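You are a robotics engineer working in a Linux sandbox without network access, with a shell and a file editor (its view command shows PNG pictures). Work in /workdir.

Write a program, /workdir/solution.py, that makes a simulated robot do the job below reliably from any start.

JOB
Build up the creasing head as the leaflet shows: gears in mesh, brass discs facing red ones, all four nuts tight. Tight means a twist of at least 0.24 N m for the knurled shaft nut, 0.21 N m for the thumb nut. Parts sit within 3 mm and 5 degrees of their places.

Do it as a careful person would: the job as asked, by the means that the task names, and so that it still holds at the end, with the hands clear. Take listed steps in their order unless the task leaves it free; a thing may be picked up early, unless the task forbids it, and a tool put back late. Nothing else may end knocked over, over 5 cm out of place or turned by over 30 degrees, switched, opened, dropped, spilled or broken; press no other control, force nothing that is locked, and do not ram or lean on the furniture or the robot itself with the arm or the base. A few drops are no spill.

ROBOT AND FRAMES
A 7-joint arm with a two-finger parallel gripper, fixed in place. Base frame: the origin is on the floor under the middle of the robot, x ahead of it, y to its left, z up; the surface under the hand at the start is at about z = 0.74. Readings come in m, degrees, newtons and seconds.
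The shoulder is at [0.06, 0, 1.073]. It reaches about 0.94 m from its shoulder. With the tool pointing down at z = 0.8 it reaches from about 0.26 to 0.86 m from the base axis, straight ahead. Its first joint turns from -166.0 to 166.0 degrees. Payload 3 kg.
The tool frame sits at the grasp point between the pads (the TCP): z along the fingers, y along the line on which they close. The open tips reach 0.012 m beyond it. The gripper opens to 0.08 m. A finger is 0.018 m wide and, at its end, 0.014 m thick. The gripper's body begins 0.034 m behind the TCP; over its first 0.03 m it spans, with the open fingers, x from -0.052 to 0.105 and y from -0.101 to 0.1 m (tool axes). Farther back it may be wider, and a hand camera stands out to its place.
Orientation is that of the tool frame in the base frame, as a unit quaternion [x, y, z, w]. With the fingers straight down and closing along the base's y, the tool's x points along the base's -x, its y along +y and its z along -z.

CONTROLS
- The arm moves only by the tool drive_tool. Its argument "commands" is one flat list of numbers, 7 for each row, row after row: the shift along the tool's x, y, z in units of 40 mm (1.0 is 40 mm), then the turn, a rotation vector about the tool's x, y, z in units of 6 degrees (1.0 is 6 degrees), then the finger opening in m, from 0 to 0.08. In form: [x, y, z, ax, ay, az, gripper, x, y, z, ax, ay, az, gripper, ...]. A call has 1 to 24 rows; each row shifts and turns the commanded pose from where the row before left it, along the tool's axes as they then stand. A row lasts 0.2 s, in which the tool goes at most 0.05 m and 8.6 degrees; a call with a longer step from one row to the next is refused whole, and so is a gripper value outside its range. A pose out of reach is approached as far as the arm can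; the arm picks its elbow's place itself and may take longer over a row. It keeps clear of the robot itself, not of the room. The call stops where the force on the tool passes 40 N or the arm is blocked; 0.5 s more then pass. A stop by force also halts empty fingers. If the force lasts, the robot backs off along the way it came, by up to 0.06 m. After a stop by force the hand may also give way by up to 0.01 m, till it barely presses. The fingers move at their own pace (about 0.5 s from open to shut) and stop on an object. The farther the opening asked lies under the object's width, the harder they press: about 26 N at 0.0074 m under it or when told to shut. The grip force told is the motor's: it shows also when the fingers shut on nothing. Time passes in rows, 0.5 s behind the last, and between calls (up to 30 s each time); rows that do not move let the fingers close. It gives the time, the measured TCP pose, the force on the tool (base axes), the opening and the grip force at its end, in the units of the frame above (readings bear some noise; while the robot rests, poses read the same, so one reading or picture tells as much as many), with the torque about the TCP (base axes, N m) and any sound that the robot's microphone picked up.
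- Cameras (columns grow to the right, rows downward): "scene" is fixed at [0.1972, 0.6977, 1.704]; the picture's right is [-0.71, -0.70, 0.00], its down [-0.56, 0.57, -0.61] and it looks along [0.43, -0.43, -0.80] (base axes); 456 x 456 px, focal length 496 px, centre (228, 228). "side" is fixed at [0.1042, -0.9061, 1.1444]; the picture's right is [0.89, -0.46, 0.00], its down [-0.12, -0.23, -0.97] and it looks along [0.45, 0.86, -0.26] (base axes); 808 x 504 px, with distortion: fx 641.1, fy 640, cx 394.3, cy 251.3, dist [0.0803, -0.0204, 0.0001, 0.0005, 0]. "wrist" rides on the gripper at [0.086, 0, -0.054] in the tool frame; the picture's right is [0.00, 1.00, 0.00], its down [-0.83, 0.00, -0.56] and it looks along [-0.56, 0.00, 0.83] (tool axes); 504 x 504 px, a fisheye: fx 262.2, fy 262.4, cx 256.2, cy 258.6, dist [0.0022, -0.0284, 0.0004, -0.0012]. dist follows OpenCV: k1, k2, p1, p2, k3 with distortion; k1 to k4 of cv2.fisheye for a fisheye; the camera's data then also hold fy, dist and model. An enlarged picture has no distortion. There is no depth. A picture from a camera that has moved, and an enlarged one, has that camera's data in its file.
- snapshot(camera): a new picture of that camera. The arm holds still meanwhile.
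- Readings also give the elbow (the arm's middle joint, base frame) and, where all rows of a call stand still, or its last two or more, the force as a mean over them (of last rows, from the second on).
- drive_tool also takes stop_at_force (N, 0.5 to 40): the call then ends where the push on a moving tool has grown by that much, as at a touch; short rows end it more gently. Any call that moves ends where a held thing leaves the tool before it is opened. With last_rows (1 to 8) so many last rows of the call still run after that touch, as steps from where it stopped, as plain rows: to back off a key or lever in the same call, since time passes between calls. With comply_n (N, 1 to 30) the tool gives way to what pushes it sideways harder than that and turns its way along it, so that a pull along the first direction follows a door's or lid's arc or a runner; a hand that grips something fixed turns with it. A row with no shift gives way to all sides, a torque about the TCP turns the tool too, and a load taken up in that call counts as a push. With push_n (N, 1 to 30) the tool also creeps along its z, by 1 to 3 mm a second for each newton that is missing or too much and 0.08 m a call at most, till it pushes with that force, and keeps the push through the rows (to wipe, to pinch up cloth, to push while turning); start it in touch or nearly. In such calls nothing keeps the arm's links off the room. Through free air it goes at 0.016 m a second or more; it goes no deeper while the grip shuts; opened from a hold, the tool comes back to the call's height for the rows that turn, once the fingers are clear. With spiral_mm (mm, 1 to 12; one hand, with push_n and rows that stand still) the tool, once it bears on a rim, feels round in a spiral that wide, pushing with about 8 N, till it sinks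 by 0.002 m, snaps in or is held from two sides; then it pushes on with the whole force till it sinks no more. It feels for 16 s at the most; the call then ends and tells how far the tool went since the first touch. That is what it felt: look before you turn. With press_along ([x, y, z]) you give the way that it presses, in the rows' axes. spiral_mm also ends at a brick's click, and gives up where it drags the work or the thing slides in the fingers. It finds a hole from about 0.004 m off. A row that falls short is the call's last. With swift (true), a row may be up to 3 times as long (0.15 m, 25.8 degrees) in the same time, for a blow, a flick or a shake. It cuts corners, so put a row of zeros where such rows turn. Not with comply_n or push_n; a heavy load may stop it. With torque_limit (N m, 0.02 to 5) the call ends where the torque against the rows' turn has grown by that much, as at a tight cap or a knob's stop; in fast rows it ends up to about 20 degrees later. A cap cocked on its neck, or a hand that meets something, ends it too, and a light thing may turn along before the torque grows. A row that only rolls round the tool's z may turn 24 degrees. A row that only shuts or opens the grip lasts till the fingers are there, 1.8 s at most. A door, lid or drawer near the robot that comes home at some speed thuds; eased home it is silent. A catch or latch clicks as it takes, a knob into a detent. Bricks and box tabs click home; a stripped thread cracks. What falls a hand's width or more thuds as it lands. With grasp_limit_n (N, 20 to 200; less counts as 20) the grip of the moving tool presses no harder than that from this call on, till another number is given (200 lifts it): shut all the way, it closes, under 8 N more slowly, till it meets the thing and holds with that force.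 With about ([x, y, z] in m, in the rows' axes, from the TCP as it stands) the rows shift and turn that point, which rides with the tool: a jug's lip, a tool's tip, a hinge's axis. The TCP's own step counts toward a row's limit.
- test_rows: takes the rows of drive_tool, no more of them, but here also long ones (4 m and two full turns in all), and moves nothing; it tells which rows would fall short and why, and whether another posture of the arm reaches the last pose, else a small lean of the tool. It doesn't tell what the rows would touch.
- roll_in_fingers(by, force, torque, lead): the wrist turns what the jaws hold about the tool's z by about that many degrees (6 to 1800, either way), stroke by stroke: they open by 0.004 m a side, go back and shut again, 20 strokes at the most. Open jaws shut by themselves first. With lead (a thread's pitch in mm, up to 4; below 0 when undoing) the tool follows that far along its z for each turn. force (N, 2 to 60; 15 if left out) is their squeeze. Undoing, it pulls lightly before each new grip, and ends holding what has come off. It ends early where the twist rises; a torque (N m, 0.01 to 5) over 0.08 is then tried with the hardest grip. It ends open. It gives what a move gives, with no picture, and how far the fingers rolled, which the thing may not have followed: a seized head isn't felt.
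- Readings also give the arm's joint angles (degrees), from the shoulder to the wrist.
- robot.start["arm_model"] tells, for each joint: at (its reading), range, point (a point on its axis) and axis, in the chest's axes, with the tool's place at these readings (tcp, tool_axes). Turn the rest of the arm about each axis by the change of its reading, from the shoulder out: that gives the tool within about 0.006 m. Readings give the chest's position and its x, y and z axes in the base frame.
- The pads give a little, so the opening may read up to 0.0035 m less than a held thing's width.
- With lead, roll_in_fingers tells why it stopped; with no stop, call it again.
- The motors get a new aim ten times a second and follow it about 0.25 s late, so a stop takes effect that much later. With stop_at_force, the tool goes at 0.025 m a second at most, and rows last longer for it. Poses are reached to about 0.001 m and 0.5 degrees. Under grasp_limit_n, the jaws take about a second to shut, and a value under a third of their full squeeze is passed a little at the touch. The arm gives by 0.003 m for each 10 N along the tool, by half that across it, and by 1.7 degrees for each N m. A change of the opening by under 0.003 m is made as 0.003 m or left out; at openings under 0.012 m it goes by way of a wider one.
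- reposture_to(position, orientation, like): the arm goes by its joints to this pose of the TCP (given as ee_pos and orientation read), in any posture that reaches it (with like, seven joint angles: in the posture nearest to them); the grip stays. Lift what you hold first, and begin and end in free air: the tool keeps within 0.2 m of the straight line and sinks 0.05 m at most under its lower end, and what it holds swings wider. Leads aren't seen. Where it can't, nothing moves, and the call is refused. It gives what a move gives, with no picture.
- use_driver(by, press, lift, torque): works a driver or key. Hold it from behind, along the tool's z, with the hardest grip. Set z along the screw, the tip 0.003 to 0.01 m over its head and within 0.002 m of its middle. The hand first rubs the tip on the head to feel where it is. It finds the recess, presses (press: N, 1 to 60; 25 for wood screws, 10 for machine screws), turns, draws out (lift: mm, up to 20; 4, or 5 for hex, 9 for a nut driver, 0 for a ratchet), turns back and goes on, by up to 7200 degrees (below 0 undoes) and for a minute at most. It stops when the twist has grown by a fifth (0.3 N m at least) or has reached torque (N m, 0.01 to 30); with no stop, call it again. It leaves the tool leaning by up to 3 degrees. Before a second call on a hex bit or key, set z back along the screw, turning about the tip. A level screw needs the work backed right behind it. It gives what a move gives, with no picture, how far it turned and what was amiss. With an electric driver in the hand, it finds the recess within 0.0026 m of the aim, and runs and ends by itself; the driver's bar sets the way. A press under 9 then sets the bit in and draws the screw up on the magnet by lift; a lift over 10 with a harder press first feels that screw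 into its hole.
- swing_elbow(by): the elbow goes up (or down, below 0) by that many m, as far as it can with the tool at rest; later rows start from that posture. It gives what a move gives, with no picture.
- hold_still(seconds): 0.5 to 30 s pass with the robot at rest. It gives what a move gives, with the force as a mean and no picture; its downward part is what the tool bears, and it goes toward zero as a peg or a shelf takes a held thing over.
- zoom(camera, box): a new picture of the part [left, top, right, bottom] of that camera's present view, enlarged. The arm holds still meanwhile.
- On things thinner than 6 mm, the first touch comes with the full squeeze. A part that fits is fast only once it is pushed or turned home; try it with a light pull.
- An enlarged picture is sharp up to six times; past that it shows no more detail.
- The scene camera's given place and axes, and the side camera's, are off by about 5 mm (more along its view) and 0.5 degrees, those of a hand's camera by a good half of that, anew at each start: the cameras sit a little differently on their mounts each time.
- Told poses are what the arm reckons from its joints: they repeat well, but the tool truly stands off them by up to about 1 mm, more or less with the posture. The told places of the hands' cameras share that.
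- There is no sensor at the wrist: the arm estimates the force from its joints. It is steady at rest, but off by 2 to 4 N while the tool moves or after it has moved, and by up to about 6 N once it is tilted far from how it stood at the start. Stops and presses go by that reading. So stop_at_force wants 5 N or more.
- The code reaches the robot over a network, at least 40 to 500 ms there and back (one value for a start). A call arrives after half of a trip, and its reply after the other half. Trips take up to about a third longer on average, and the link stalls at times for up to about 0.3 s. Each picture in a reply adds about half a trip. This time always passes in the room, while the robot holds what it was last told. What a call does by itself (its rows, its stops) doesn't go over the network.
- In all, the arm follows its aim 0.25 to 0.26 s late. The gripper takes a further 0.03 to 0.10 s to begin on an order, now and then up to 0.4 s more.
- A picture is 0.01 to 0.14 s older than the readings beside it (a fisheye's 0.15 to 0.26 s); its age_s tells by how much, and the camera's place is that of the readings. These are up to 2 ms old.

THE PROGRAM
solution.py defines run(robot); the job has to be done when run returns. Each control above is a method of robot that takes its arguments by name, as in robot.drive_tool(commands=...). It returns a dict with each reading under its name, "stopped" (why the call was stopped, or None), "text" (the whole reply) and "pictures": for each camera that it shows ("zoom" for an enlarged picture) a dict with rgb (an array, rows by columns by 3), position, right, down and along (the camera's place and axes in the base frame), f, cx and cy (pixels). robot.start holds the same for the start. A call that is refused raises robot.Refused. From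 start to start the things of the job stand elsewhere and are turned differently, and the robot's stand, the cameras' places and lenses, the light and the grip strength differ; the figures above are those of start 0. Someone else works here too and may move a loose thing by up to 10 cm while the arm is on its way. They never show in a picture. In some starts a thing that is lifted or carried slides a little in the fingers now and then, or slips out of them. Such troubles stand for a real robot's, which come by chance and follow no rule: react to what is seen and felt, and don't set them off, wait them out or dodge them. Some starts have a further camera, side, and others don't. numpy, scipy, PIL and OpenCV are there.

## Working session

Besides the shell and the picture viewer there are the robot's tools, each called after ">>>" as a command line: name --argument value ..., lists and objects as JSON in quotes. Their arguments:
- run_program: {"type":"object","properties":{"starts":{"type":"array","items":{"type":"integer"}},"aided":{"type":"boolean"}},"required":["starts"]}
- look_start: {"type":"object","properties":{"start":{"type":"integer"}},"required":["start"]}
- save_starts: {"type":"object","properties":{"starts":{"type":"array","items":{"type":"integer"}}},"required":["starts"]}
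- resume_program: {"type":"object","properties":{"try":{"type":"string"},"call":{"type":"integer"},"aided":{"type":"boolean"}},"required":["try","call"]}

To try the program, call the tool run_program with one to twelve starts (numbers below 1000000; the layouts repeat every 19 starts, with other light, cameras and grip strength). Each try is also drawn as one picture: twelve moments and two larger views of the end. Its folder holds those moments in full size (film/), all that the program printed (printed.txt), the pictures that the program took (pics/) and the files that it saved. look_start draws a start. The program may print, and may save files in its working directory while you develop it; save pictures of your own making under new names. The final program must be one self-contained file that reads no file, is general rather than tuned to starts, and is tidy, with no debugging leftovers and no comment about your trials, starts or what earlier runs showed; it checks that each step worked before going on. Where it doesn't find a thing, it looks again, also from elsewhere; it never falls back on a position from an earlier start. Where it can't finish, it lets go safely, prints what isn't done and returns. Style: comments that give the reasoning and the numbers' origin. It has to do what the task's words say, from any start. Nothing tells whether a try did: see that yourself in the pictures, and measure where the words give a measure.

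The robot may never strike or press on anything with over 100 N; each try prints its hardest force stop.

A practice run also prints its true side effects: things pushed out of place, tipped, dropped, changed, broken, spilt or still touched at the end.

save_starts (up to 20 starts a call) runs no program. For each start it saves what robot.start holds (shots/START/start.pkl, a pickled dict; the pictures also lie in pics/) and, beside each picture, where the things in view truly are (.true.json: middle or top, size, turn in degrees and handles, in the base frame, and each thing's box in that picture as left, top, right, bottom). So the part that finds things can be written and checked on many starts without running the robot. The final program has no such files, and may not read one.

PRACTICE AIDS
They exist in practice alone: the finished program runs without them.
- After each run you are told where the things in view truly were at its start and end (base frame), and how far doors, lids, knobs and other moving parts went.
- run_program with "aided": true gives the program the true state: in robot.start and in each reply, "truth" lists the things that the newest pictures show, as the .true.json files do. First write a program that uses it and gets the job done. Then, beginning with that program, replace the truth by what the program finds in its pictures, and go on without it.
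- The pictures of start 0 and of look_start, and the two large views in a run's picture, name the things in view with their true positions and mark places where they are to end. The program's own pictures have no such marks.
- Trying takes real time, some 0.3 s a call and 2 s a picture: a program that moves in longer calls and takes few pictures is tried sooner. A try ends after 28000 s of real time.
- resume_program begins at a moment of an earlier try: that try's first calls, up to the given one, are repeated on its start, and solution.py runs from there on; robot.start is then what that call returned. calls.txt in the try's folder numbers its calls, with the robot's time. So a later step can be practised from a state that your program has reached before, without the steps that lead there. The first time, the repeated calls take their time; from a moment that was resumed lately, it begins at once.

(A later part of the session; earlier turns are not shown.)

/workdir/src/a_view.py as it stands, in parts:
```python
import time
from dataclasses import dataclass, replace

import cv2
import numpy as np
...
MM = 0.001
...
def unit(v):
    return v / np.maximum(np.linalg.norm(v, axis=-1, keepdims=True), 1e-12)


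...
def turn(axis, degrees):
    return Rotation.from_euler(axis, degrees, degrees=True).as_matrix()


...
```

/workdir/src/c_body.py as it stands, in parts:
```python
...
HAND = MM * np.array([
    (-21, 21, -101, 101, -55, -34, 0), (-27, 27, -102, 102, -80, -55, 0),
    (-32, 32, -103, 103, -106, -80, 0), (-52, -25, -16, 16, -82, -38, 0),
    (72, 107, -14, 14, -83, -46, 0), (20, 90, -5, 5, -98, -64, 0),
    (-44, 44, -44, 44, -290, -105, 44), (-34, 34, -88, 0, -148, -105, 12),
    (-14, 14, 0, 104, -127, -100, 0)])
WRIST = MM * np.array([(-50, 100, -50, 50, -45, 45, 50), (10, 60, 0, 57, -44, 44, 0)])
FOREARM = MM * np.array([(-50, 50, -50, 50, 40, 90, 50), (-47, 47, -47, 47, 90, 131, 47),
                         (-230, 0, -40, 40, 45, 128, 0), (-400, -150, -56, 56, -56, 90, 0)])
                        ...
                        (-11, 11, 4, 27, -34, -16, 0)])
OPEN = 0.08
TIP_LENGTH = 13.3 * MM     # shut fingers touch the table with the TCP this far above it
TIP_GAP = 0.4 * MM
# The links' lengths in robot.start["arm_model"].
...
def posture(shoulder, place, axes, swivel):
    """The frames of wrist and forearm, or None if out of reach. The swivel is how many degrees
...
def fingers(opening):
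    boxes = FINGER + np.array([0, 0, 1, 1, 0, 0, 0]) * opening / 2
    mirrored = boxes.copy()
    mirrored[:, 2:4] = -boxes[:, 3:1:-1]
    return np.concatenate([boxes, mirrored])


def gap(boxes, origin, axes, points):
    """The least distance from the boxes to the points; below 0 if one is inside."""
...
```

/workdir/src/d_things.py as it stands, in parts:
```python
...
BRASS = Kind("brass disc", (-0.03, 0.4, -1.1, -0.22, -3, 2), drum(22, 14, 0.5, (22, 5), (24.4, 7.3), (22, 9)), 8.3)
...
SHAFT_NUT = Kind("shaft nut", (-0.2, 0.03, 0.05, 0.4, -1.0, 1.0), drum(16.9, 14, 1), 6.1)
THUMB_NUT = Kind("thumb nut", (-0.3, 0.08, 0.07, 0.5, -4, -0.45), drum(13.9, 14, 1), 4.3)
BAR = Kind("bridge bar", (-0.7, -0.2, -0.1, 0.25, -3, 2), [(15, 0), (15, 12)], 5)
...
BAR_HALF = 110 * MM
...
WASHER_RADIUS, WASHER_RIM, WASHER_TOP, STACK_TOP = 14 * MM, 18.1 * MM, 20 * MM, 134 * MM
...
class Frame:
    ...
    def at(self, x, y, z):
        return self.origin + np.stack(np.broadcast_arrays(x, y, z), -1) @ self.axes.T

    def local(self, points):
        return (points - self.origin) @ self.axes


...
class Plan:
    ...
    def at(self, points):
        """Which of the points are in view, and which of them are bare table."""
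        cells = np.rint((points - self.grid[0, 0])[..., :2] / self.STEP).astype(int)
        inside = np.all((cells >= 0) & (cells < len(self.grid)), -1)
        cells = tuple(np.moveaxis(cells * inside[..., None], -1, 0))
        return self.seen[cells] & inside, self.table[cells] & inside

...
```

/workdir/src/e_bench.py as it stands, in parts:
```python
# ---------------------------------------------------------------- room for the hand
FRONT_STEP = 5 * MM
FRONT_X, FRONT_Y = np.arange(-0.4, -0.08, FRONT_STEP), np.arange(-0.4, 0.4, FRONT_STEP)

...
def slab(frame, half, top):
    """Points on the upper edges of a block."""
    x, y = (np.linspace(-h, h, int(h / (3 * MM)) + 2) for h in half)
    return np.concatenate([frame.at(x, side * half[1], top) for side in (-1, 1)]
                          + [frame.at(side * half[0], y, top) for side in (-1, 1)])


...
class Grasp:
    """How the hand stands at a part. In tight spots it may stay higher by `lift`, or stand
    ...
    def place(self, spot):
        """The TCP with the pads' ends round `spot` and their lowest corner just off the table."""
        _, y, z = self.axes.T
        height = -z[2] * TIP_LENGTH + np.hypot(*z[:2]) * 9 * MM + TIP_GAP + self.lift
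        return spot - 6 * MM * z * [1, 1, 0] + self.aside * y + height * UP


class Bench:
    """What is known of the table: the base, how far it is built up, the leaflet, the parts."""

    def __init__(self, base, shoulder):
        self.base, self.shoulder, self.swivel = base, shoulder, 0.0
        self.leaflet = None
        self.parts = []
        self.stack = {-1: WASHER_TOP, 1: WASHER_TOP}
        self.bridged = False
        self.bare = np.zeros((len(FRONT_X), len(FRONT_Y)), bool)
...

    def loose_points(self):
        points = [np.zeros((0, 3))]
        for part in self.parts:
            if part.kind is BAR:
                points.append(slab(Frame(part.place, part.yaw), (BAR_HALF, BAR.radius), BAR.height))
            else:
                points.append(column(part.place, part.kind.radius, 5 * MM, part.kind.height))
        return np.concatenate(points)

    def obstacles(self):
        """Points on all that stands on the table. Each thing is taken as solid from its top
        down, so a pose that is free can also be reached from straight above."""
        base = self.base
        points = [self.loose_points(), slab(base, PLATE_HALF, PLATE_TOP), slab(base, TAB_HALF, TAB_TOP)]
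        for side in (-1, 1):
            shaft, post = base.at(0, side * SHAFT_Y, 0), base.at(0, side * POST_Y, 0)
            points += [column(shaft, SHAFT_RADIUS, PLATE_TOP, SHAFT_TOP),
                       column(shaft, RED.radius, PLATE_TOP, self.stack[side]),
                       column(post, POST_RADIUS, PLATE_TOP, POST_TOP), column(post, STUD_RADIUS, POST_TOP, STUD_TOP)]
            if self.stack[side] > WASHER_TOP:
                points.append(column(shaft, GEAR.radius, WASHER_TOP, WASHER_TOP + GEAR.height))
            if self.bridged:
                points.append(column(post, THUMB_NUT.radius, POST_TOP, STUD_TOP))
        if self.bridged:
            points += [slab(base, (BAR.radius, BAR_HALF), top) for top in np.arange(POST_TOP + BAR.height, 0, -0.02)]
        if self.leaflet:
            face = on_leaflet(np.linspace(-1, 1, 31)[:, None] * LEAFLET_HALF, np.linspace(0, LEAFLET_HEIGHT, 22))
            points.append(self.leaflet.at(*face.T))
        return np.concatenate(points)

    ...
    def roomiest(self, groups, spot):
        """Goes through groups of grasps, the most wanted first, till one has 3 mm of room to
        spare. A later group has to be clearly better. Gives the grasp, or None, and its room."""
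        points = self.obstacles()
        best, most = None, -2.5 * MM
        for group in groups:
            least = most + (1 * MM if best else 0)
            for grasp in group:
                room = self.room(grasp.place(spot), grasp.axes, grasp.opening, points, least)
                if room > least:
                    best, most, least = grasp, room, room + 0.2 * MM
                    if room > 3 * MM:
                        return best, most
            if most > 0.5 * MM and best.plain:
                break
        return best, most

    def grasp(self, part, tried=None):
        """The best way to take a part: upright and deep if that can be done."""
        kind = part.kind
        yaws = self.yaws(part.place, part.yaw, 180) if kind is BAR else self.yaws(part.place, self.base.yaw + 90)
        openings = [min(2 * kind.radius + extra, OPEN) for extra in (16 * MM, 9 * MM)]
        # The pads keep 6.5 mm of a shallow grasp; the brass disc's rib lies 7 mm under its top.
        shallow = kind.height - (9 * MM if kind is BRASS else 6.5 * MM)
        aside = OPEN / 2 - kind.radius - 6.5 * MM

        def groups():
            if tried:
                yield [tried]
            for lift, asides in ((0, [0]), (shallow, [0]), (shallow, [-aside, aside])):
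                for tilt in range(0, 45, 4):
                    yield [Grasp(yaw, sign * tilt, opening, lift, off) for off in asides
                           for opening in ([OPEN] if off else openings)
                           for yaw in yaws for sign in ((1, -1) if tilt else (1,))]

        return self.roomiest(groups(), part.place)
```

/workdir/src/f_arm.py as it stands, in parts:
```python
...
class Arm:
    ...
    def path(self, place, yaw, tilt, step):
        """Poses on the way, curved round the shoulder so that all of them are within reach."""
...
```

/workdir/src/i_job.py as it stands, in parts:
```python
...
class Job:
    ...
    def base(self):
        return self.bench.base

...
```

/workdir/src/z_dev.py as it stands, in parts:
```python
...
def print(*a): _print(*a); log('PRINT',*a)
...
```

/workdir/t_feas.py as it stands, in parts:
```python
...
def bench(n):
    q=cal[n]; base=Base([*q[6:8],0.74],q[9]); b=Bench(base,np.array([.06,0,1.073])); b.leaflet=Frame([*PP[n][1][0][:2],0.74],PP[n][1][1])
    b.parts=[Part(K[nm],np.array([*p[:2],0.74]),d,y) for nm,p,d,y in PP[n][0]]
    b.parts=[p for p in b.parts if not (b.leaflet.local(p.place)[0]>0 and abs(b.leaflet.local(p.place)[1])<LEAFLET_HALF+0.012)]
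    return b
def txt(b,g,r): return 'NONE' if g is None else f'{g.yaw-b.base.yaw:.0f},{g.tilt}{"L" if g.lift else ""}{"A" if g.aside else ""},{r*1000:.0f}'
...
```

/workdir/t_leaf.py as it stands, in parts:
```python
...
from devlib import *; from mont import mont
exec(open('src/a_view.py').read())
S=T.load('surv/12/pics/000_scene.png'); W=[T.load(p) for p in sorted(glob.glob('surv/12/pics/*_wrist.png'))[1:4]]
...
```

```bash
cd /workdir && cp -r src src_bak1 && python3 - <<'EOF'
import re
p='src/e_bench.py'; s=open(p).read()
s=s.replace('''    def loose_points(self):
        points = [np.zeros((0, 3))]
        for part in self.parts:
            if part.kind is BAR:
''','''    def loose_points(self, without=None):
        points = [np.zeros((0, 3))]
        for part in self.parts:
            if part is without:
                continue
            if part.kind is BAR:
''')
s=s.replace('''    def obstacles(self):''','''    def obstacles(self, without=None):''')
s=s.replace('''points = [self.loose_points(), slab(base''','''points = [self.loose_points(without), slab(base''')
s+='''
    def drag(self, part):
        """For a part that the fingers cannot get round: how a fingertip can stand on it, and by
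        how much to draw it along so that it can be taken, or at least lies nearer. Or None."""
        kind, points = part.kind, self.obstacles(without=part)
        if kind is BAR:
            yaws, tips = self.yaws(part.place, part.yaw + 90, 180), [(OPEN, 0)]
            body = [-BAR_HALF, BAR_HALF, -BAR.radius, BAR.radius, -0.03, 0.03, 0]
        else:
            yaws, tips = self.yaws(part.place, self.base.yaw), [(0, 0), (OPEN, -FINGERTIP), (OPEN, FINGERTIP)]
            body = [-kind.radius, kind.radius, -kind.radius, kind.radius, -0.03, 0.03, kind.radius]
        tilts = sorted(range(-36, 37, 6), key=abs)

        def room(grasp, spot):
            return self.room(grasp.place(spot), grasp.axes, grasp.opening, points, -1 * MM)

        def leeway(spot):
            return gap(np.array([body]), spot, turn("z", part.yaw), points)

        def can_take(spot):
            ways = self.yaws(spot, part.yaw, 180 if kind is BAR else 15)
            return any(room(Grasp(yaw, tilt, min(2 * kind.radius + 16 * MM, OPEN)), spot) > 2 * MM
                       for tilt in tilts for yaw in ways)

        touches = [Grasp(yaw, tilt, opening, kind.height, aside)
                   for tilt in tilts for opening, aside in tips for yaw in yaws]
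        touches = [touch for touch in touches if room(touch, part.place) > -1 * MM]
        least = min(leeway(part.place) - 0.5 * MM, 4 * MM)
        best, nearest = None, np.linalg.norm(part.place - self.shoulder) - 10 * MM
        for length in np.arange(20, 101, 20) * MM:
            for way in turn("z", self.base.yaw + np.arange(0, 360, 15)[:, None])[:, :, 0]:
                spots = part.place + np.arange(length, 0, -10 * MM)[:, None] * way
                if min(map(leeway, spots)) < least:
                    continue
                solved, reach = can_take(spots[0]), np.linalg.norm(spots[0] - self.shoulder)
                if solved or reach < nearest:
                    touch = next((touch for touch in touches if all(room(touch, spot) > -1 * MM for spot in spots)), None)
                    if touch and solved:
                        return touch, length * way
                    if touch:
                        best, nearest = (touch, length * way), reach
        return best
'''
open(p,'w').write(s)
p='src/c_body.py'; s=open(p).read()
s=s.replace("OPEN = 0.08\n","OPEN = 0.08\nFINGERTIP = OPEN / 2 + 7 * MM   # from the TCP to the middle of an open finger's end\n")
open(p,'w').write(s)
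EOF
cat > t_drag.py <<'EOF'
from t_feas import *
for n in map(int,sys.argv[1:]):
    b=bench(n)
    for p in b.parts:
        b.stack={-1:0.148,1:0.148} if p.kind in (BAR,THUMB_NUT) else {-1:WASHER_TOP,1:WASHER_TOP}
        g,r=b.grasp(p)
        if g is None or r<0.003 and not g.plain:
            for it in range(3):
                t0=time.time(); d=b.drag(p)
                if d is None: print(n,p.kind.name,'no drag'); break
                t,by=d; old=p.place; p.place=p.place+by; g,r=b.grasp(p)
                print(n,p.kind.name,(b.base.local(old)[:2]*1000).round(),'by',(by@b.base.axes*1000).round()[:2],f'yaw {t.yaw-b.base.yaw:.0f} tilt {t.tilt} op {t.opening} aside {t.aside:.3f}','->',txt(b,g,r),f'{time.time()-t0:.0f}s',flush=True)
                if g and r>0.002: break
EOF
(python3 t_drag.py 2 5 6 10 13 > /tmp/f1 & python3 t_drag.py 16 17 18 9 > /tmp/f2; wait; cat /tmp/f1 /tmp/f2)
```

```text
2 short blue spacer [ 160. -122.] by [-10.  39.] yaw 0 tilt -6 op 0.08 aside 0.047 -> 98,8,5 6s
5 bridge bar [-70.  -7.] by [-52. -30.] yaw -3 tilt -12 op 0.08 aside 0.000 -> -93,32,2 1s
5 bridge bar [-122.  -37.] by [-10.  17.] yaw -3 tilt 0 op 0.08 aside 0.000 -> -93,0LA,3 0s
6 bridge bar [-106.   25.] by [-10.  17.] yaw 9 tilt 0 op 0.08 aside 0.000 -> 99,20,3 0s
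10 red disc [145. -62.] by [-17.  10.] yaw 22 tilt 0 op 0.08 aside 0.047 -> 90,0,3 3s
17 bridge bar [-88.  75.] by [-20.  35.] yaw -5 tilt 0 op 0.08 aside 0.000 -> 85,32,3 0s
18 shaft nut no drag
```

```bash
cd /workdir && cat > /tmp/t.py <<'EOF'
import sys; sys.path.insert(0,'/workdir')
from t_feas import *
b=bench(18); print(b.base.origin,b.base.yaw,b.base.local(b.leaflet.origin),b.leaflet.yaw)
for p in b.parts: print(p.kind.name,(b.base.local(p.place)[:2]*1000).round(),p.place[:2].round(3),round(np.hypot(*(p.place-b.shoulder)[:2]),3))
p=[q for q in b.parts if q.kind is SHAFT_NUT and abs(b.base.local(q.place)[0]-0.15)<0.01][0]
pts=b.obstacles(without=p); res=[]
for tilt in range(-44,45,4):
    for op,aside in [(0,0),(OPEN,-FINGERTIP),(OPEN,FINGERTIP)]:
        for yaw in b.yaws(p.place,b.base.yaw):
            g=Grasp(yaw,tilt,op,p.kind.height,aside); res.append((b.room(g.place(p.place),g.axes,op,pts),g))
res.sort(key=lambda r:-r[0])
for r,g in res[:12]: print(round(r*1000,1),round(g.yaw-b.base.yaw),g.tilt,g.opening,g.aside)
EOF
python3 /tmp/t.py; ls runs/007_start18 runs/007_start18/pics | head -30; ls shots/18/pics
```

```text
[ 0.4311 -0.5728  0.74  ] -45.09042135940678 [0.194 0.333 0.   ] -40.09042135940678
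shaft nut [-74.   4.] [ 0.381 -0.517] 0.609
shaft nut [150. -47.] [ 0.504 -0.712] 0.839
brass disc [-84.  82.] [ 0.429 -0.455] 0.586
thumb nut [-63. 151.] [ 0.494 -0.422] 0.605
medium green spacer [ 52. 158.] [ 0.58  -0.498] 0.72
short blue spacer [89. 70.] [ 0.544 -0.586] 0.76
red disc [ -40. -184.] [ 0.272 -0.675] 0.707
thumb nut [-244. -383.] [-0.012 -0.67 ] 0.674
medium green spacer [-242. -131.] [ 0.168 -0.494] 0.505
brass disc [ 24. 229.] [ 0.61  -0.428] 0.697
drive gear [-286.  136.] [ 0.326 -0.274] 0.382
bridge bar [-216.  -68.] [ 0.23  -0.468] 0.498
long yellow spacer [97.  3.] [ 0.502 -0.64 ] 0.778
long yellow spacer [-68. 258.] [ 0.566 -0.342] 0.611
drive gear [-92. 333.] [ 0.602 -0.272] 0.607
red disc [ -66. -317.] [ 0.16 -0.75] 0.756
red disc [-245. -253.] [ 0.08  -0.578] 0.578
brass disc [106. 438.] [ 0.816 -0.338] 0.828
short blue spacer [ -70. -406.] [ 0.094 -0.81 ] 0.811
2.0 60 -4 0.08 0.047
1.9 60 0 0.08 0.047
-1.1 38 -4 0.08 0.047
-2.2 52 -4 0.08 0.047
-2.4 45 -4 0.08 0.047
-2.4 52 -8 0.08 0.047
-3.5 60 -8 0.08 0.047
-4.6 45 -8 0.08 0.047
-6.1 52 -12 0.08 0.047
-6.4 38 -8 0.08 0.047
-7.1 105 4 0.08 0.047
-7.1 -75 -4 0.08 -0.047
runs/007_start18:
calls.txt
film
film.png
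pics
printed.txt
solution.py
trace.pkl
trace.txt

runs/007_start18/pics:
000_scene.json
000_scene.png
000_side.json
000_side.png
000_wrist.json
000_wrist.png
002_wrist.json
002_wrist.png
004_wrist.json
004_wrist.png
007_wrist.json
007_wrist.png
009_wrist.json
009_wrist.png
012_wrist.json
012_wrist.png
013_zoom.json
013_zoom.png
015_wrist.json
000_scene.json
000_scene.png
000_scene.true.json
000_side.json
000_side.png
000_side.true.json
000_wrist.json
000_wrist.png
000_wrist.true.json
```

```bash
cd /workdir && ls runs/007_start18/pics | grep png; python3 - <<'EOF'
import cv2,numpy as np,glob
fs=sorted(glob.glob('/workdir/runs/007_start18/pics/*.png'))
ims=[cv2.resize(cv2.imread(f),(504,504)) for f in fs if '000_scene' in f or '002_' in f or '004_' in f or '007_' in f or '009_' in f or '012_' in f]
cv2.imwrite('/workdir/v/a.png',np.vstack([np.hstack(ims[:3]),np.hstack(ims[3:6])]))
EOF
```

```text
000_scene.png
000_side.png
000_wrist.png
002_wrist.png
004_wrist.png
007_wrist.png
009_wrist.png
012_wrist.png
013_zoom.png
015_wrist.png
018_wrist.png
019_zoom.png
```

View /workdir/v/a.png

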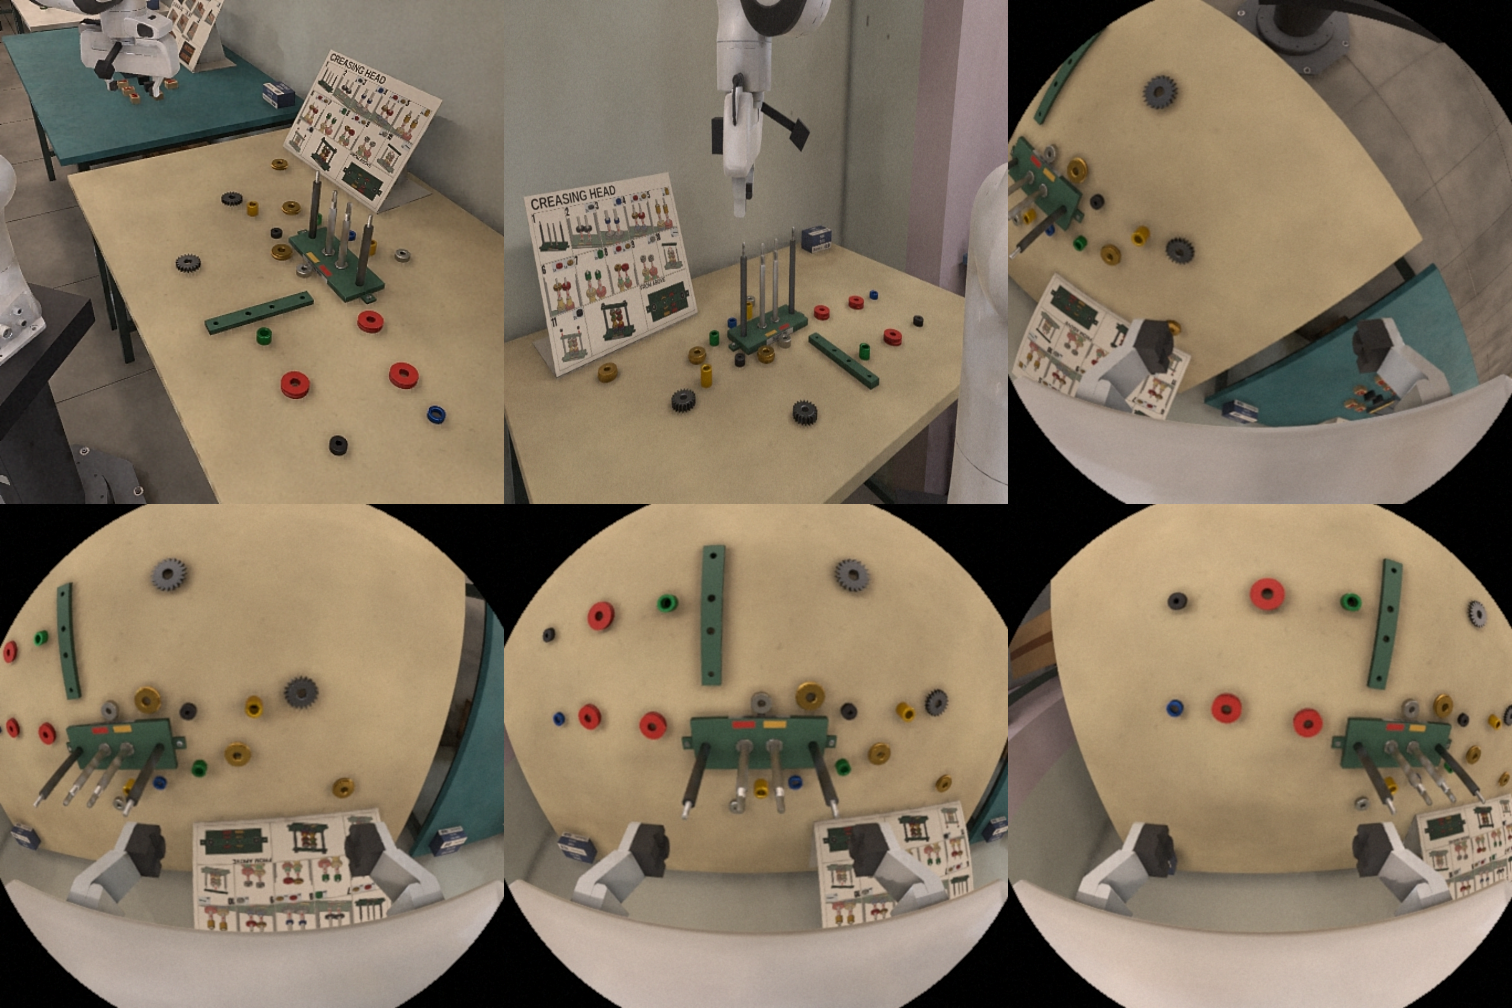

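```bash
cd /workdir && cat > /tmp/t.py <<'EOF'
import sys; sys.path.insert(0,'/workdir')
from t_feas import *
b=bench(18); late=int(sys.argv[1])
p=[q for q in b.parts if q.kind is SHAFT_NUT and abs(b.base.local(q.place)[0]-0.15)<0.01][0]
if late: b.parts=[q for q in b.parts if q.kind in (SHAFT_NUT,BAR,THUMB_NUT)]; b.stack={-1:0.134,1:0.134}
pts=b.obstacles(without=p)
ys=range(-147,14,20)
print('late',late,'touch / grasp'); print('    ',*[f'{y:9d}' for y in ys])
for x in range(170,69,-20):
    row=[]
    for y in ys:
        s=b.base.at(x*MM,y*MM,0); bt=bg=-0.02
        for tilt in range(-24,25,8):
            for yaw in b.yaws(s,b.base.yaw):
                for op,aside in [(0,0),(OPEN,-FINGERTIP),(OPEN,FINGERTIP)]:
                    g=Grasp(yaw,tilt,op,p.kind.height,aside); bt=max(bt,b.room(g.place(s),g.axes,op,pts,bt))
                for op,aside in [(0.05,0),(OPEN,-0.0165),(OPEN,0.0165)]:
                    g=Grasp(yaw,tilt,op,0.0075,aside); bg=max(bg,b.room(g.place(s),g.axes,op,pts,bg))
        row.append(f'{bt*1000:4.0f}/{bg*1000:4.0f}')
    print(f'{x:4d}',*row,flush=True)
EOF
(python3 /tmp/t.py 0 > /tmp/f1 & python3 /tmp/t.py 1 > /tmp/f2; wait; cat /tmp/f1 /tmp/f2)
```

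```text
late 0 touch / grasp
          -147      -127      -107       -87       -67       -47       -27        -7        13
 170  -20/ -20  -20/ -20  -20/ -20  -17/ -20  -14/ -20  -15/ -20   -9/ -20  -11/ -20    1/ -20
 150  -20/ -20  -18/ -20  -14/ -20   -3/ -20   -2/ -20    2/ -20    4/ -20    1/ -20    1/ -13
 130  -11/ -20  -11/ -20   -6/ -20    1/ -20   -2/  -8    2/  -5    1/  -7    6/  -7    6/  -1
 110    1/ -15   -0/ -18   -3/ -16   -2/ -10   -0/  -0    3/   0    4/  -1   -6/  -1   -6/  -1
  90    9/  -9    6/ -11    4/ -12    1/ -10    6/   0    6/   0    3/  -0   -5/   1   -4/   5
  70    7/  -0    3/  -1    1/  -5    6/  -6    0/  -1    8/   3    4/   3    3/   4    2/   2
late 1 touch / grasp
          -147      -127      -107       -87       -67       -47       -27        -7        13
 170  -20/ -20  -20/ -20  -20/ -20  -17/ -20  -14/ -20  -15/ -20   -9/ -20  -11/ -20   -0/ -20
 150  -20/ -20  -18/ -20  -14/ -20   -9/ -20   -5/ -20   -6/ -20   -4/ -20    3/ -20    4/ -13
 130  -11/ -20  -11/ -20   -6/ -20   -6/ -20    5/  -8   -2/  -8    0/ -11    6/ -12    6/  -2
 110    1/ -15   -0/ -18   -3/ -16   -4/ -13   -3/  -8    3/   0    4/  -0    6/  -0    6/  -1
  90    9/  -9    6/ -11    4/ -13    6/ -10    6/   0    6/  -0    3/  -3   13/  -3   12/   2
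  70   20/  -0    9/  -1   -2/  -5    6/  -6    1/   1    6/  -1    6/  -1    6/  -0    7/  -2
```

```bash
cd /workdir && python3 - <<'EOF'
p='src/e_bench.py'; s=open(p).read()
s=s[:s.index('    def drag(self, part):')]
s+='''    def drag(self, part):
        """For a part that the fingers cannot get round: a trail of (grasp, shift) on which a
        fingertip on its top draws it to where it can be taken, or at least nearer. Or None."""
        kind, points = part.kind, self.obstacles(without=part)
        if kind is BAR:
            yaws, tips, swerves = self.yaws(part.place, part.yaw + 90, 180), [(OPEN, 0)], [0]
            body = [-BAR_HALF, BAR_HALF, -BAR.radius, BAR.radius, -0.03, 0.03, 0]
        else:
            yaws, swerves = self.yaws(part.place, self.base.yaw), [0, -3, 3]
            tips = [(0, 0), (OPEN, -FINGERTIP), (OPEN, FINGERTIP)]
            body = [-kind.radius, kind.radius, -kind.radius, kind.radius, -0.03, 0.03, kind.radius]
        tilts = sorted(range(-36, 37, 6), key=abs)

        def room(grasp, by):
            return min(self.room(grasp.place(part.place + by), grasp.axes, grasp.opening, points, -1 * MM), 3 * MM)

        def leeway(by):
            return min(gap(np.array([body]), part.place + by, turn("z", part.yaw), points), 4 * MM)

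        def trail(touch, way):
            """Goes in steps of 5 mm, the hand swerving as it has to, while part and hand have room."""
            steps = [(touch, np.zeros(3))]
            for by in np.arange(5, 101, 5)[:, None] * MM * way:
                touch = max((replace(touch, yaw=touch.yaw + swerve, tilt=touch.tilt + lean)
                             for swerve in swerves for lean in (0, -2, 2)), key=lambda grasp: room(grasp, by))
                if room(touch, by) < -1 * MM or leeway(by) < leeway(np.zeros(3)) - 0.5 * MM:
                    break
                steps.append((touch, by))
            return steps

        def worth(steps):
            """The best end is one where the part can be taken upright, the next best one where it
            can be taken at all; among those the nearer, and else the one nearer the robot."""
            by, opening = steps[-1][1], min(2 * kind.radius + 16 * MM, OPEN)
            ways = self.yaws(part.place + by, part.yaw, 180) if kind is BAR else yaws[::2]
            for rank, leans, lift in ((2, [0], 0), (1, tilts, kind.height - 9 * MM)):
                if any(room(Grasp(yaw, tilt, opening, lift), by) > 2 * MM for tilt in leans for yaw in ways):
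                    return rank, -len(steps)
            return 0, by @ unit((self.shoulder - part.place) * [1, 1, 0])

        touches = [Grasp(yaw, tilt, opening, kind.height, aside)
                   for tilt in tilts for opening, aside in tips for yaw in yaws]
        touches = sorted(touches, key=lambda touch: -room(touch, 0))[:4]
        trails = []
        for way in turn("z", self.base.yaw + np.arange(0, 360, 15)[:, None])[:, :, 0]:
            steps = max((trail(touch, way) for touch in touches if room(touch, 0) > -1 * MM), key=len, default=[])
            trails += [steps[:count] for count in range(len(steps), 2, -3)]
        best = max(trails, key=worth, default=None)
        return best if best and worth(best) > (0, 5 * MM) else None
'''
open(p,'w').write(s)
EOF
cat > t_drag.py <<'EOF'
from t_feas import *
for n in map(int,sys.argv[1:]):
    b=bench(n)
    for p in b.parts:
        b.stack={-1:WASHER_TOP,1:WASHER_TOP}
        g,r=b.grasp(p)
        if g is None or r<0.003 and not g.plain:
            for it in range(4):
                t0=time.time(); d=b.drag(p); t1=time.time()
                if d is None: print(n,p.kind.name,'no drag'); break
                t,by=d[-1]; old=p.place; p.place=p.place+by; g,r=b.grasp(p)
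                print(n,p.kind.name,(b.base.local(old)[:2]*1000).round(),'by',(by@b.base.axes*1000).round()[:2],f'yaw {d[0][0].yaw-b.base.yaw:.0f}..{t.yaw-b.base.yaw:.0f} tilt {d[0][0].tilt}..{t.tilt} op {t.opening} aside {t.aside:.3f}','->',txt(b,g,r),f'{t1-t0:.0f}s',flush=True)
                if g and r>0.0: break
EOF
(python3 t_drag.py 2 5 6 10 13 > /tmp/f1 & python3 t_drag.py 16 17 18 9 > /tmp/f2; wait; cat /tmp/f1 /tmp/f2)
```

```text
2 short blue spacer [ 160. -122.] by [-14.  53.] yaw 8..4 tilt -6..-2 op 0.08 aside 0.047 -> 165,0,3 24s
5 bridge bar [-70.  -7.] by [-53.  14.] yaw -3..-3 tilt 0..0 op 0.08 aside 0.000 -> 87,0,5 4s
6 bridge bar [-106.   25.] by [-14.   4.] yaw 9..9 tilt 0..0 op 0.08 aside 0.000 -> -81,0,3 5s
10 red disc [145. -62.] by [-18.  18.] yaw 15..15 tilt 0..4 op 0.08 aside 0.047 -> 90,0,2 25s
17 bridge bar [-88.  75.] by [-30. -17.] yaw -5..-5 tilt 0..0 op 0.08 aside 0.000 -> -95,0,4 6s
18 shaft nut [150. -47.] by [-30. -52.] yaw 60..36 tilt 0..2 op 0.08 aside 0.047 -> NONE 5s
18 shaft nut no drag
```

```bash
cd /workdir && python3 - <<'EOF'
p='src/e_bench.py'; s=open(p).read()
s=s[:s.index('    def drag(self, part):')]
s+='''    def drag(self, part):
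        """For a part that the fingers cannot get round: a trail of (grasp, shift) on which a
        fingertip on its top draws it to, or towards, a place where it can be taken. Or None."""
        kind, points = part.kind, self.obstacles(without=part)
        if kind is BAR:
            yaws, tips, swerves = self.yaws(part.place, part.yaw + 90, 180), [(OPEN, 0)], [0]
            takes = self.yaws(part.place, part.yaw, 180)
            body = [-BAR_HALF, BAR_HALF, -BAR.radius, BAR.radius, -0.03, 0.03, 0]
        else:
            yaws, swerves = self.yaws(part.place, self.base.yaw), [0, -3, 3]
            takes, tips = yaws, [(0, 0), (OPEN, -FINGERTIP), (OPEN, FINGERTIP)]
            body = [-kind.radius, kind.radius, -kind.radius, kind.radius, -0.03, 0.03, kind.radius]
        tilts, wide = sorted(range(-36, 37, 6), key=abs), min(2 * kind.radius + 16 * MM, OPEN)

        def room(grasp, by):
            return min(self.room(grasp.place(part.place + by), grasp.axes, grasp.opening, points, -1 * MM), 3 * MM)

        def leeway(by):
            return min(gap(np.array([body]), part.place + by, turn("z", part.yaw), points), 4 * MM)

        def trail(touch, shifts):
            """The hand swerves on the way as it has to, and goes as far as it has room."""
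            steps = [(touch, np.zeros(3))]
            for by in shifts:
                touch = max((replace(touch, yaw=touch.yaw + swerve, tilt=touch.tilt + lean)
                             for swerve in swerves for lean in (0, -2, 2)), key=lambda grasp: room(grasp, by))
                if room(touch, by) < -1 * MM:
                    break
                steps.append((touch, by))
            return steps

        touches = [Grasp(yaw, tilt, opening, kind.height, aside)
                   for tilt in tilts for opening, aside in tips for yaw in yaws]
        touches = [touch for touch in sorted(touches, key=lambda touch: -room(touch, 0))[:6] if room(touch, 0) > -1 * MM]
        best, least = None, np.inf
        # Ends where the part can be taken upright are tried first.
        for leans, lift in (([0], 0), (tilts, kind.height - 9 * MM)):
            for way in turn("z", self.base.yaw + np.arange(0, 360, 15)[:, None])[:, :, 0]:
                shifts = list(takewhile(lambda by: leeway(by) > leeway(0) - 0.5 * MM, np.arange(1, 25)[:, None] * 5 * MM * way))
                count = next((count for count in range(4, len(shifts) + 1, 2) if any(
                    room(Grasp(yaw, tilt, wide, lift), shifts[count - 1]) > 2 * MM for tilt in leans for yaw in takes)), 0)
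                steps = max((trail(touch, shifts[:count]) for touch in touches), key=len, default=[])
                cost = count + 10 * (count + 1 - len(steps))
                if len(steps) > 2 and cost < least:
                    best, least = steps, cost
            if least <= 24:
                break
        return best
'''
open(p,'w').write(s)
p='src/a_view.py'; s=open(p).read()
s=s.replace("from dataclasses import dataclass, replace\n","from dataclasses import dataclass, replace\nfrom itertools import takewhile\n")
open(p,'w').write(s)
EOF
(python3 t_drag.py 2 5 6 10 13 > /tmp/f1 & python3 t_drag.py 16 17 18 9 > /tmp/f2; wait; cat /tmp/f1 /tmp/f2)
```

```text
2 short blue spacer [ 160. -122.] by [ 8. 29.] yaw -120..-120 tilt -6..-6 op 0.08 aside -0.047 -> 120,12L,4 53s
5 bridge bar [-70.  -7.] by [-50.   0.] yaw -3..-3 tilt 0..0 op 0.08 aside 0.000 -> -93,0,4 2s
6 bridge bar [-106.   25.] by [-17.  10.] yaw 9..9 tilt 0..0 op 0.08 aside 0.000 -> -81,0,5 1s
10 red disc [145. -62.] by [-17.  10.] yaw 15..9 tilt 0..2 op 0.08 aside 0.047 -> 90,0,3 6s
17 bridge bar [-88.  75.] by [-35.  20.] yaw -5..-5 tilt 0..0 op 0.08 aside 0.000 -> -95,0,5 2s
18 shaft nut no drag
```

```bash
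cd /workdir && cat > /tmp/t.py <<'EOF'
import sys; sys.path.insert(0,'/workdir')
from t_feas import *
b=bench(18)
p=[q for q in b.parts if q.kind is SHAFT_NUT and abs(b.base.local(q.place)[0]-0.15)<0.01][0]
pts=b.obstacles(without=p)
def parts(g,s):
    pl=g.place(s); out=[gap(HAND,pl,g.axes,pts)-.005,gap(fingers(g.opening),pl,g.axes,pts)-.003]
    for sw in (-4,4):
        L=posture(b.shoulder,pl,g.axes,sw)
        out+= [gap(WRIST,*L[0],pts)-.005,gap(FOREARM,*L[1],pts)-.005] if L else [-1,-1]
    return (np.array(out)*1000).round(0).astype(int).tolist()
for x in range(150,69,-10):
    s=b.base.at(x*MM,-47*MM,0); T=[];G=[]
    for tilt in range(-24,25,4):
        for yaw in b.yaws(s,b.base.yaw):
            for op,aside in [(0,0),(OPEN,-FINGERTIP),(OPEN,FINGERTIP)]:
                g=Grasp(yaw,tilt,op,p.kind.height,aside); T.append((b.room(g.place(s),g.axes,op,pts,-0.004),g))
            for op,aside in [(0.05,0),(OPEN,-0.0165),(OPEN,0.0165)]:
                g=Grasp(yaw,tilt,op,0.0075,aside); G.append((b.room(g.place(s),g.axes,op,pts,-0.004),g))
    for L in (T,G):
        L.sort(key=lambda r:-r[0])
        print(x,'TG'[L is G],' | '.join(f'{r*1000:.1f} y{g.yaw-b.base.yaw:.0f} t{g.tilt} a{g.aside*1000:.0f}' for r,g in L[:4]),parts(L[0][1],s))
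EOF
python3 /tmp/t.py
```

```text
150 T 2.0 y60 t-4 a47 | 2.0 y60 t0 a47 | -1.2 y38 t-4 a47 | -2.1 y52 t-4 a47 [2, 2, 3, 12, 3, 10]
150 G -4.3 y30 t24 a16 | -4.3 y-112 t-16 a-16 | -4.3 y68 t16 a16 | -4.7 y68 t20 a16 [66, -4, -1000, -1000, -1000, -1000]
140 T 4.4 y38 t0 a47 | 3.0 y45 t0 a47 | -0.1 y38 t-4 a47 | -0.6 y30 t-4 a47 [18, 4, 6, 7, 7, 5]
140 G -4.0 y45 t-16 a16 | -4.0 y60 t12 a16 | -4.0 y38 t12 a16 | -4.1 y60 t-8 a16 [9, -4, -15, 4, -15, 2]
130 T 4.1 y38 t4 a47 | 1.7 y30 t0 a47 | 0.0 y45 t4 a47 | -0.3 y38 t0 a47 [14, 8, 13, 6, 13, 4]
130 G -4.1 y8 t-16 a-16 | -4.1 y-75 t-8 a-16 | -4.1 y105 t8 a16 | -4.1 y30 t12 a16 [-4, -1, -27, -18, -27, -20]
120 T 2.9 y30 t4 a47 | 0.0 y38 t8 a47 | -1.0 y38 t4 a47 | -1.2 y38 t-8 a0 [5, 9, 12, 5, 12, 3]
120 G -3.3 y52 t-4 a16 | -3.8 y60 t0 a16 | -4.0 y45 t16 a16 | -4.0 y112 t-20 a16 [3, 2, -3, 3, -3, 2]
110 T 3.5 y45 t-4 a0 | 2.7 y180 t0 a-47 | 2.5 y38 t-4 a0 | 0.3 y30 t8 a47 [10, 14, 3, 10, 4, 9]
110 G 0.0 y142 t0 a16 | 0.0 y-37 t0 a-16 | -0.3 y-45 t0 a-16 | -0.3 y135 t0 a16 [14, 7, 0, 4, 0, 3]
100 T 6.0 y142 t0 a0 | 6.0 y150 t0 a0 | 6.0 y158 t0 a0 | 6.0 y165 t0 a0 [6, 13, 6, 9, 6, 8]
100 G -0.4 y-30 t0 a0 | -0.4 y45 t0 a0 | -0.4 y142 t0 a0 | -0.4 y150 t0 a0 [3, 0, 0, 3, 0, 2]
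90 T 12.4 y180 t-4 a0 | 11.4 y172 t-4 a0 | 10.4 y165 t-4 a0 | 9.3 y158 t-4 a0 [25, 14, 13, 15, 12, 14]
90 G 0.0 y38 t0 a-16 | -0.1 y-60 t0 a16 | -0.2 y-68 t0 a16 | -0.5 y120 t0 a-16 [8, 7, 0, 4, 0, 3]
80 T 11.5 y158 t-4 a-47 | 7.3 y165 t-4 a0 | 7.2 y172 t-4 a0 | 7.0 y180 t-4 a0 [21, 13, 12, 13, 12, 12]
80 G -1.4 y38 t4 a-16 | -1.5 y15 t8 a16 | -2.1 y38 t0 a-16 | -3.0 y142 t-4 a0 [2, -1, 4, 4, 4, 2]
70 T 7.6 y180 t-8 a0 | 6.2 y172 t-8 a0 | 5.7 y142 t-4 a-47 | 5.6 y150 t-4 a-47 [13, 8, 12, 17, 11, 14]
70 G 2.6 y8 t8 a0 | 0.6 y180 t-8 a-16 | 0.0 y180 t-8 a0 | -0.8 y0 t8 a-16 [4, 3, 6, 8, 6, 5]
```

```bash
cd /workdir && python3 - <<'EOF'
p='src/e_bench.py'; s=open(p).read()
s=s[:s.index('    def drag(self, part):')]
s=s.replace("FRONT_STEP = 5 * MM\n","LEAST_ROOM = -2.5 * MM      # in the tightest spots, half of the margins may be given up\nFRONT_STEP = 5 * MM\n",1)
s=s.replace("best, most = None, -2.5 * MM","best, most = None, LEAST_ROOM")
s=s.replace('''        # The pads keep 6.5 mm of a shallow grasp; the brass disc's rib lies 7 mm under its top.
        shallow = kind.height - (9 * MM if kind is BRASS else 6.5 * MM)
        aside = OPEN / 2 - kind.radius - 6.5 * MM
''','''        shallow, aside = shallow_lift(kind), OPEN / 2 - kind.radius - 6.5 * MM
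''')
s=s.replace('''class Bench:
''','''def shallow_lift(kind):
    """The pads keep 6.5 mm of a part; the brass disc's rib lies 7 mm under its top."""
    return kind.height - (9 * MM if kind is BRASS else 6.5 * MM)


class Bench:
''')
s+='''    def drag(self, part):
        """For a part that the fingers cannot get round: a trail of (grasp, shift) on which a
        fingertip on its top draws it to, or towards, a place where it can be taken. Or None."""
        kind, points = part.kind, self.obstacles(without=part)
        if kind is BAR:
            yaws, takes = (self.yaws(part.place, part.yaw + turned, 180) for turned in (90, 0))
            tips, swerves = [(OPEN, 0)], [0]
            body = [-BAR_HALF, BAR_HALF, -BAR.radius, BAR.radius, -0.03, 0.03, 0]
        else:
            yaws, takes = (self.yaws(part.place, self.base.yaw, step) for step in (7.5, 15))
            tips, swerves = [(0, 0), (OPEN, -FINGERTIP), (OPEN, FINGERTIP)], [0, -3, 3]
            body = [-kind.radius, kind.radius, -kind.radius, kind.radius, -0.03, 0.03, kind.radius]
        tilts, wide = sorted(range(-36, 37, 4), key=abs), min(2 * kind.radius + 16 * MM, OPEN)

        def room(grasp, by, least=LEAST_ROOM):
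            return min(self.room(grasp.place(part.place + by), grasp.axes, grasp.opening, points, least), 3 * MM)

        def leeway(by):
            return min(gap(np.array([body]), part.place + by, turn("z", part.yaw), points), 4 * MM)

        def trail(touch, shifts):
            """The hand swerves on the way as it has to, and goes as far as it has room."""
            steps = [(touch, np.zeros(3))]
            for by in shifts:
                touch = max((replace(touch, yaw=touch.yaw + swerve, tilt=touch.tilt + lean)
                             for swerve in swerves for lean in (0, -2, 2)), key=lambda grasp: room(grasp, by))
                if room(touch, by) <= LEAST_ROOM:
                    break
                steps.append((touch, by))
            return steps

        touches = [Grasp(yaw, tilt, opening, kind.height, aside)
                   for tilt in tilts for opening, aside in tips for yaw in yaws]
        touches = sorted(touches, key=lambda touch: -room(touch, 0))[:4]
        touches = [touch for touch in touches if room(touch, 0) > LEAST_ROOM]
        upright = [Grasp(yaw, 0, wide) for yaw in takes]
        askew = [Grasp(yaw, tilt, wide, shallow_lift(kind)) for tilt in tilts[:9] for yaw in takes]
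        lengths, best, least = np.arange(5, 121, 5)[:, None] * MM, None, np.inf
        for grasps, wanted in ((upright, 2 * MM), (askew, -1 * MM)):
            for way in turn("z", self.base.yaw + np.arange(0, 360, 15)[:, None])[:, :, 0]:
                shifts = list(takewhile(lambda by: leeway(by) > leeway(0) - 0.5 * MM, lengths * way))
                count = next((count for count in range(4, len(shifts) + 1, 2)
                              if any(room(grasp, shifts[count - 1], wanted) > wanted for grasp in grasps)), 0)
                steps = max((trail(touch, shifts[:count]) for touch in touches), key=len, default=[])
                # A step that is left for a further drag counts as ten.
                cost = count + 10 * (count + 1 - len(steps))
                if len(steps) > 2 and cost < least:
                    best, least = steps, cost
            if least <= len(lengths):
                break
        return best
'''
open(p,'w').write(s)
EOF
sed -i 's/if g and r>0.0: break/if g: break/' t_drag.py
(python3 t_drag.py 2 5 6 10 13 > /tmp/f1 & python3 t_drag.py 16 17 18 9 > /tmp/f2; wait; cat /tmp/f1 /tmp/f2)
```

```text
2 short blue spacer [ 160. -122.] by [ 5. 19.] yaw -128..-122 tilt -4..-4 op 0.08 aside -0.047 -> 120,12L,3 22s
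5 bridge bar [-70.  -7.] by [-50.   0.] yaw -3..-3 tilt 0..0 op 0.08 aside 0.000 -> -93,0,4 2s
6 bridge bar [-106.   25.] by [-17.  10.] yaw 9..9 tilt 0..0 op 0.08 aside 0.000 -> -81,0,5 1s
10 red disc [145. -62.] by [-17.  10.] yaw 15..9 tilt 0..2 op 0.08 aside 0.047 -> 90,0,3 5s
17 bridge bar [-88.  75.] by [-35.  20.] yaw -5..-5 tilt 0..0 op 0.08 aside 0.000 -> -95,0,5 2s
18 shaft nut [150. -47.] by [-58. -16.] yaw 38..26 tilt -4..12 op 0.08 aside 0.047 -> 45,4L,0 28s
```

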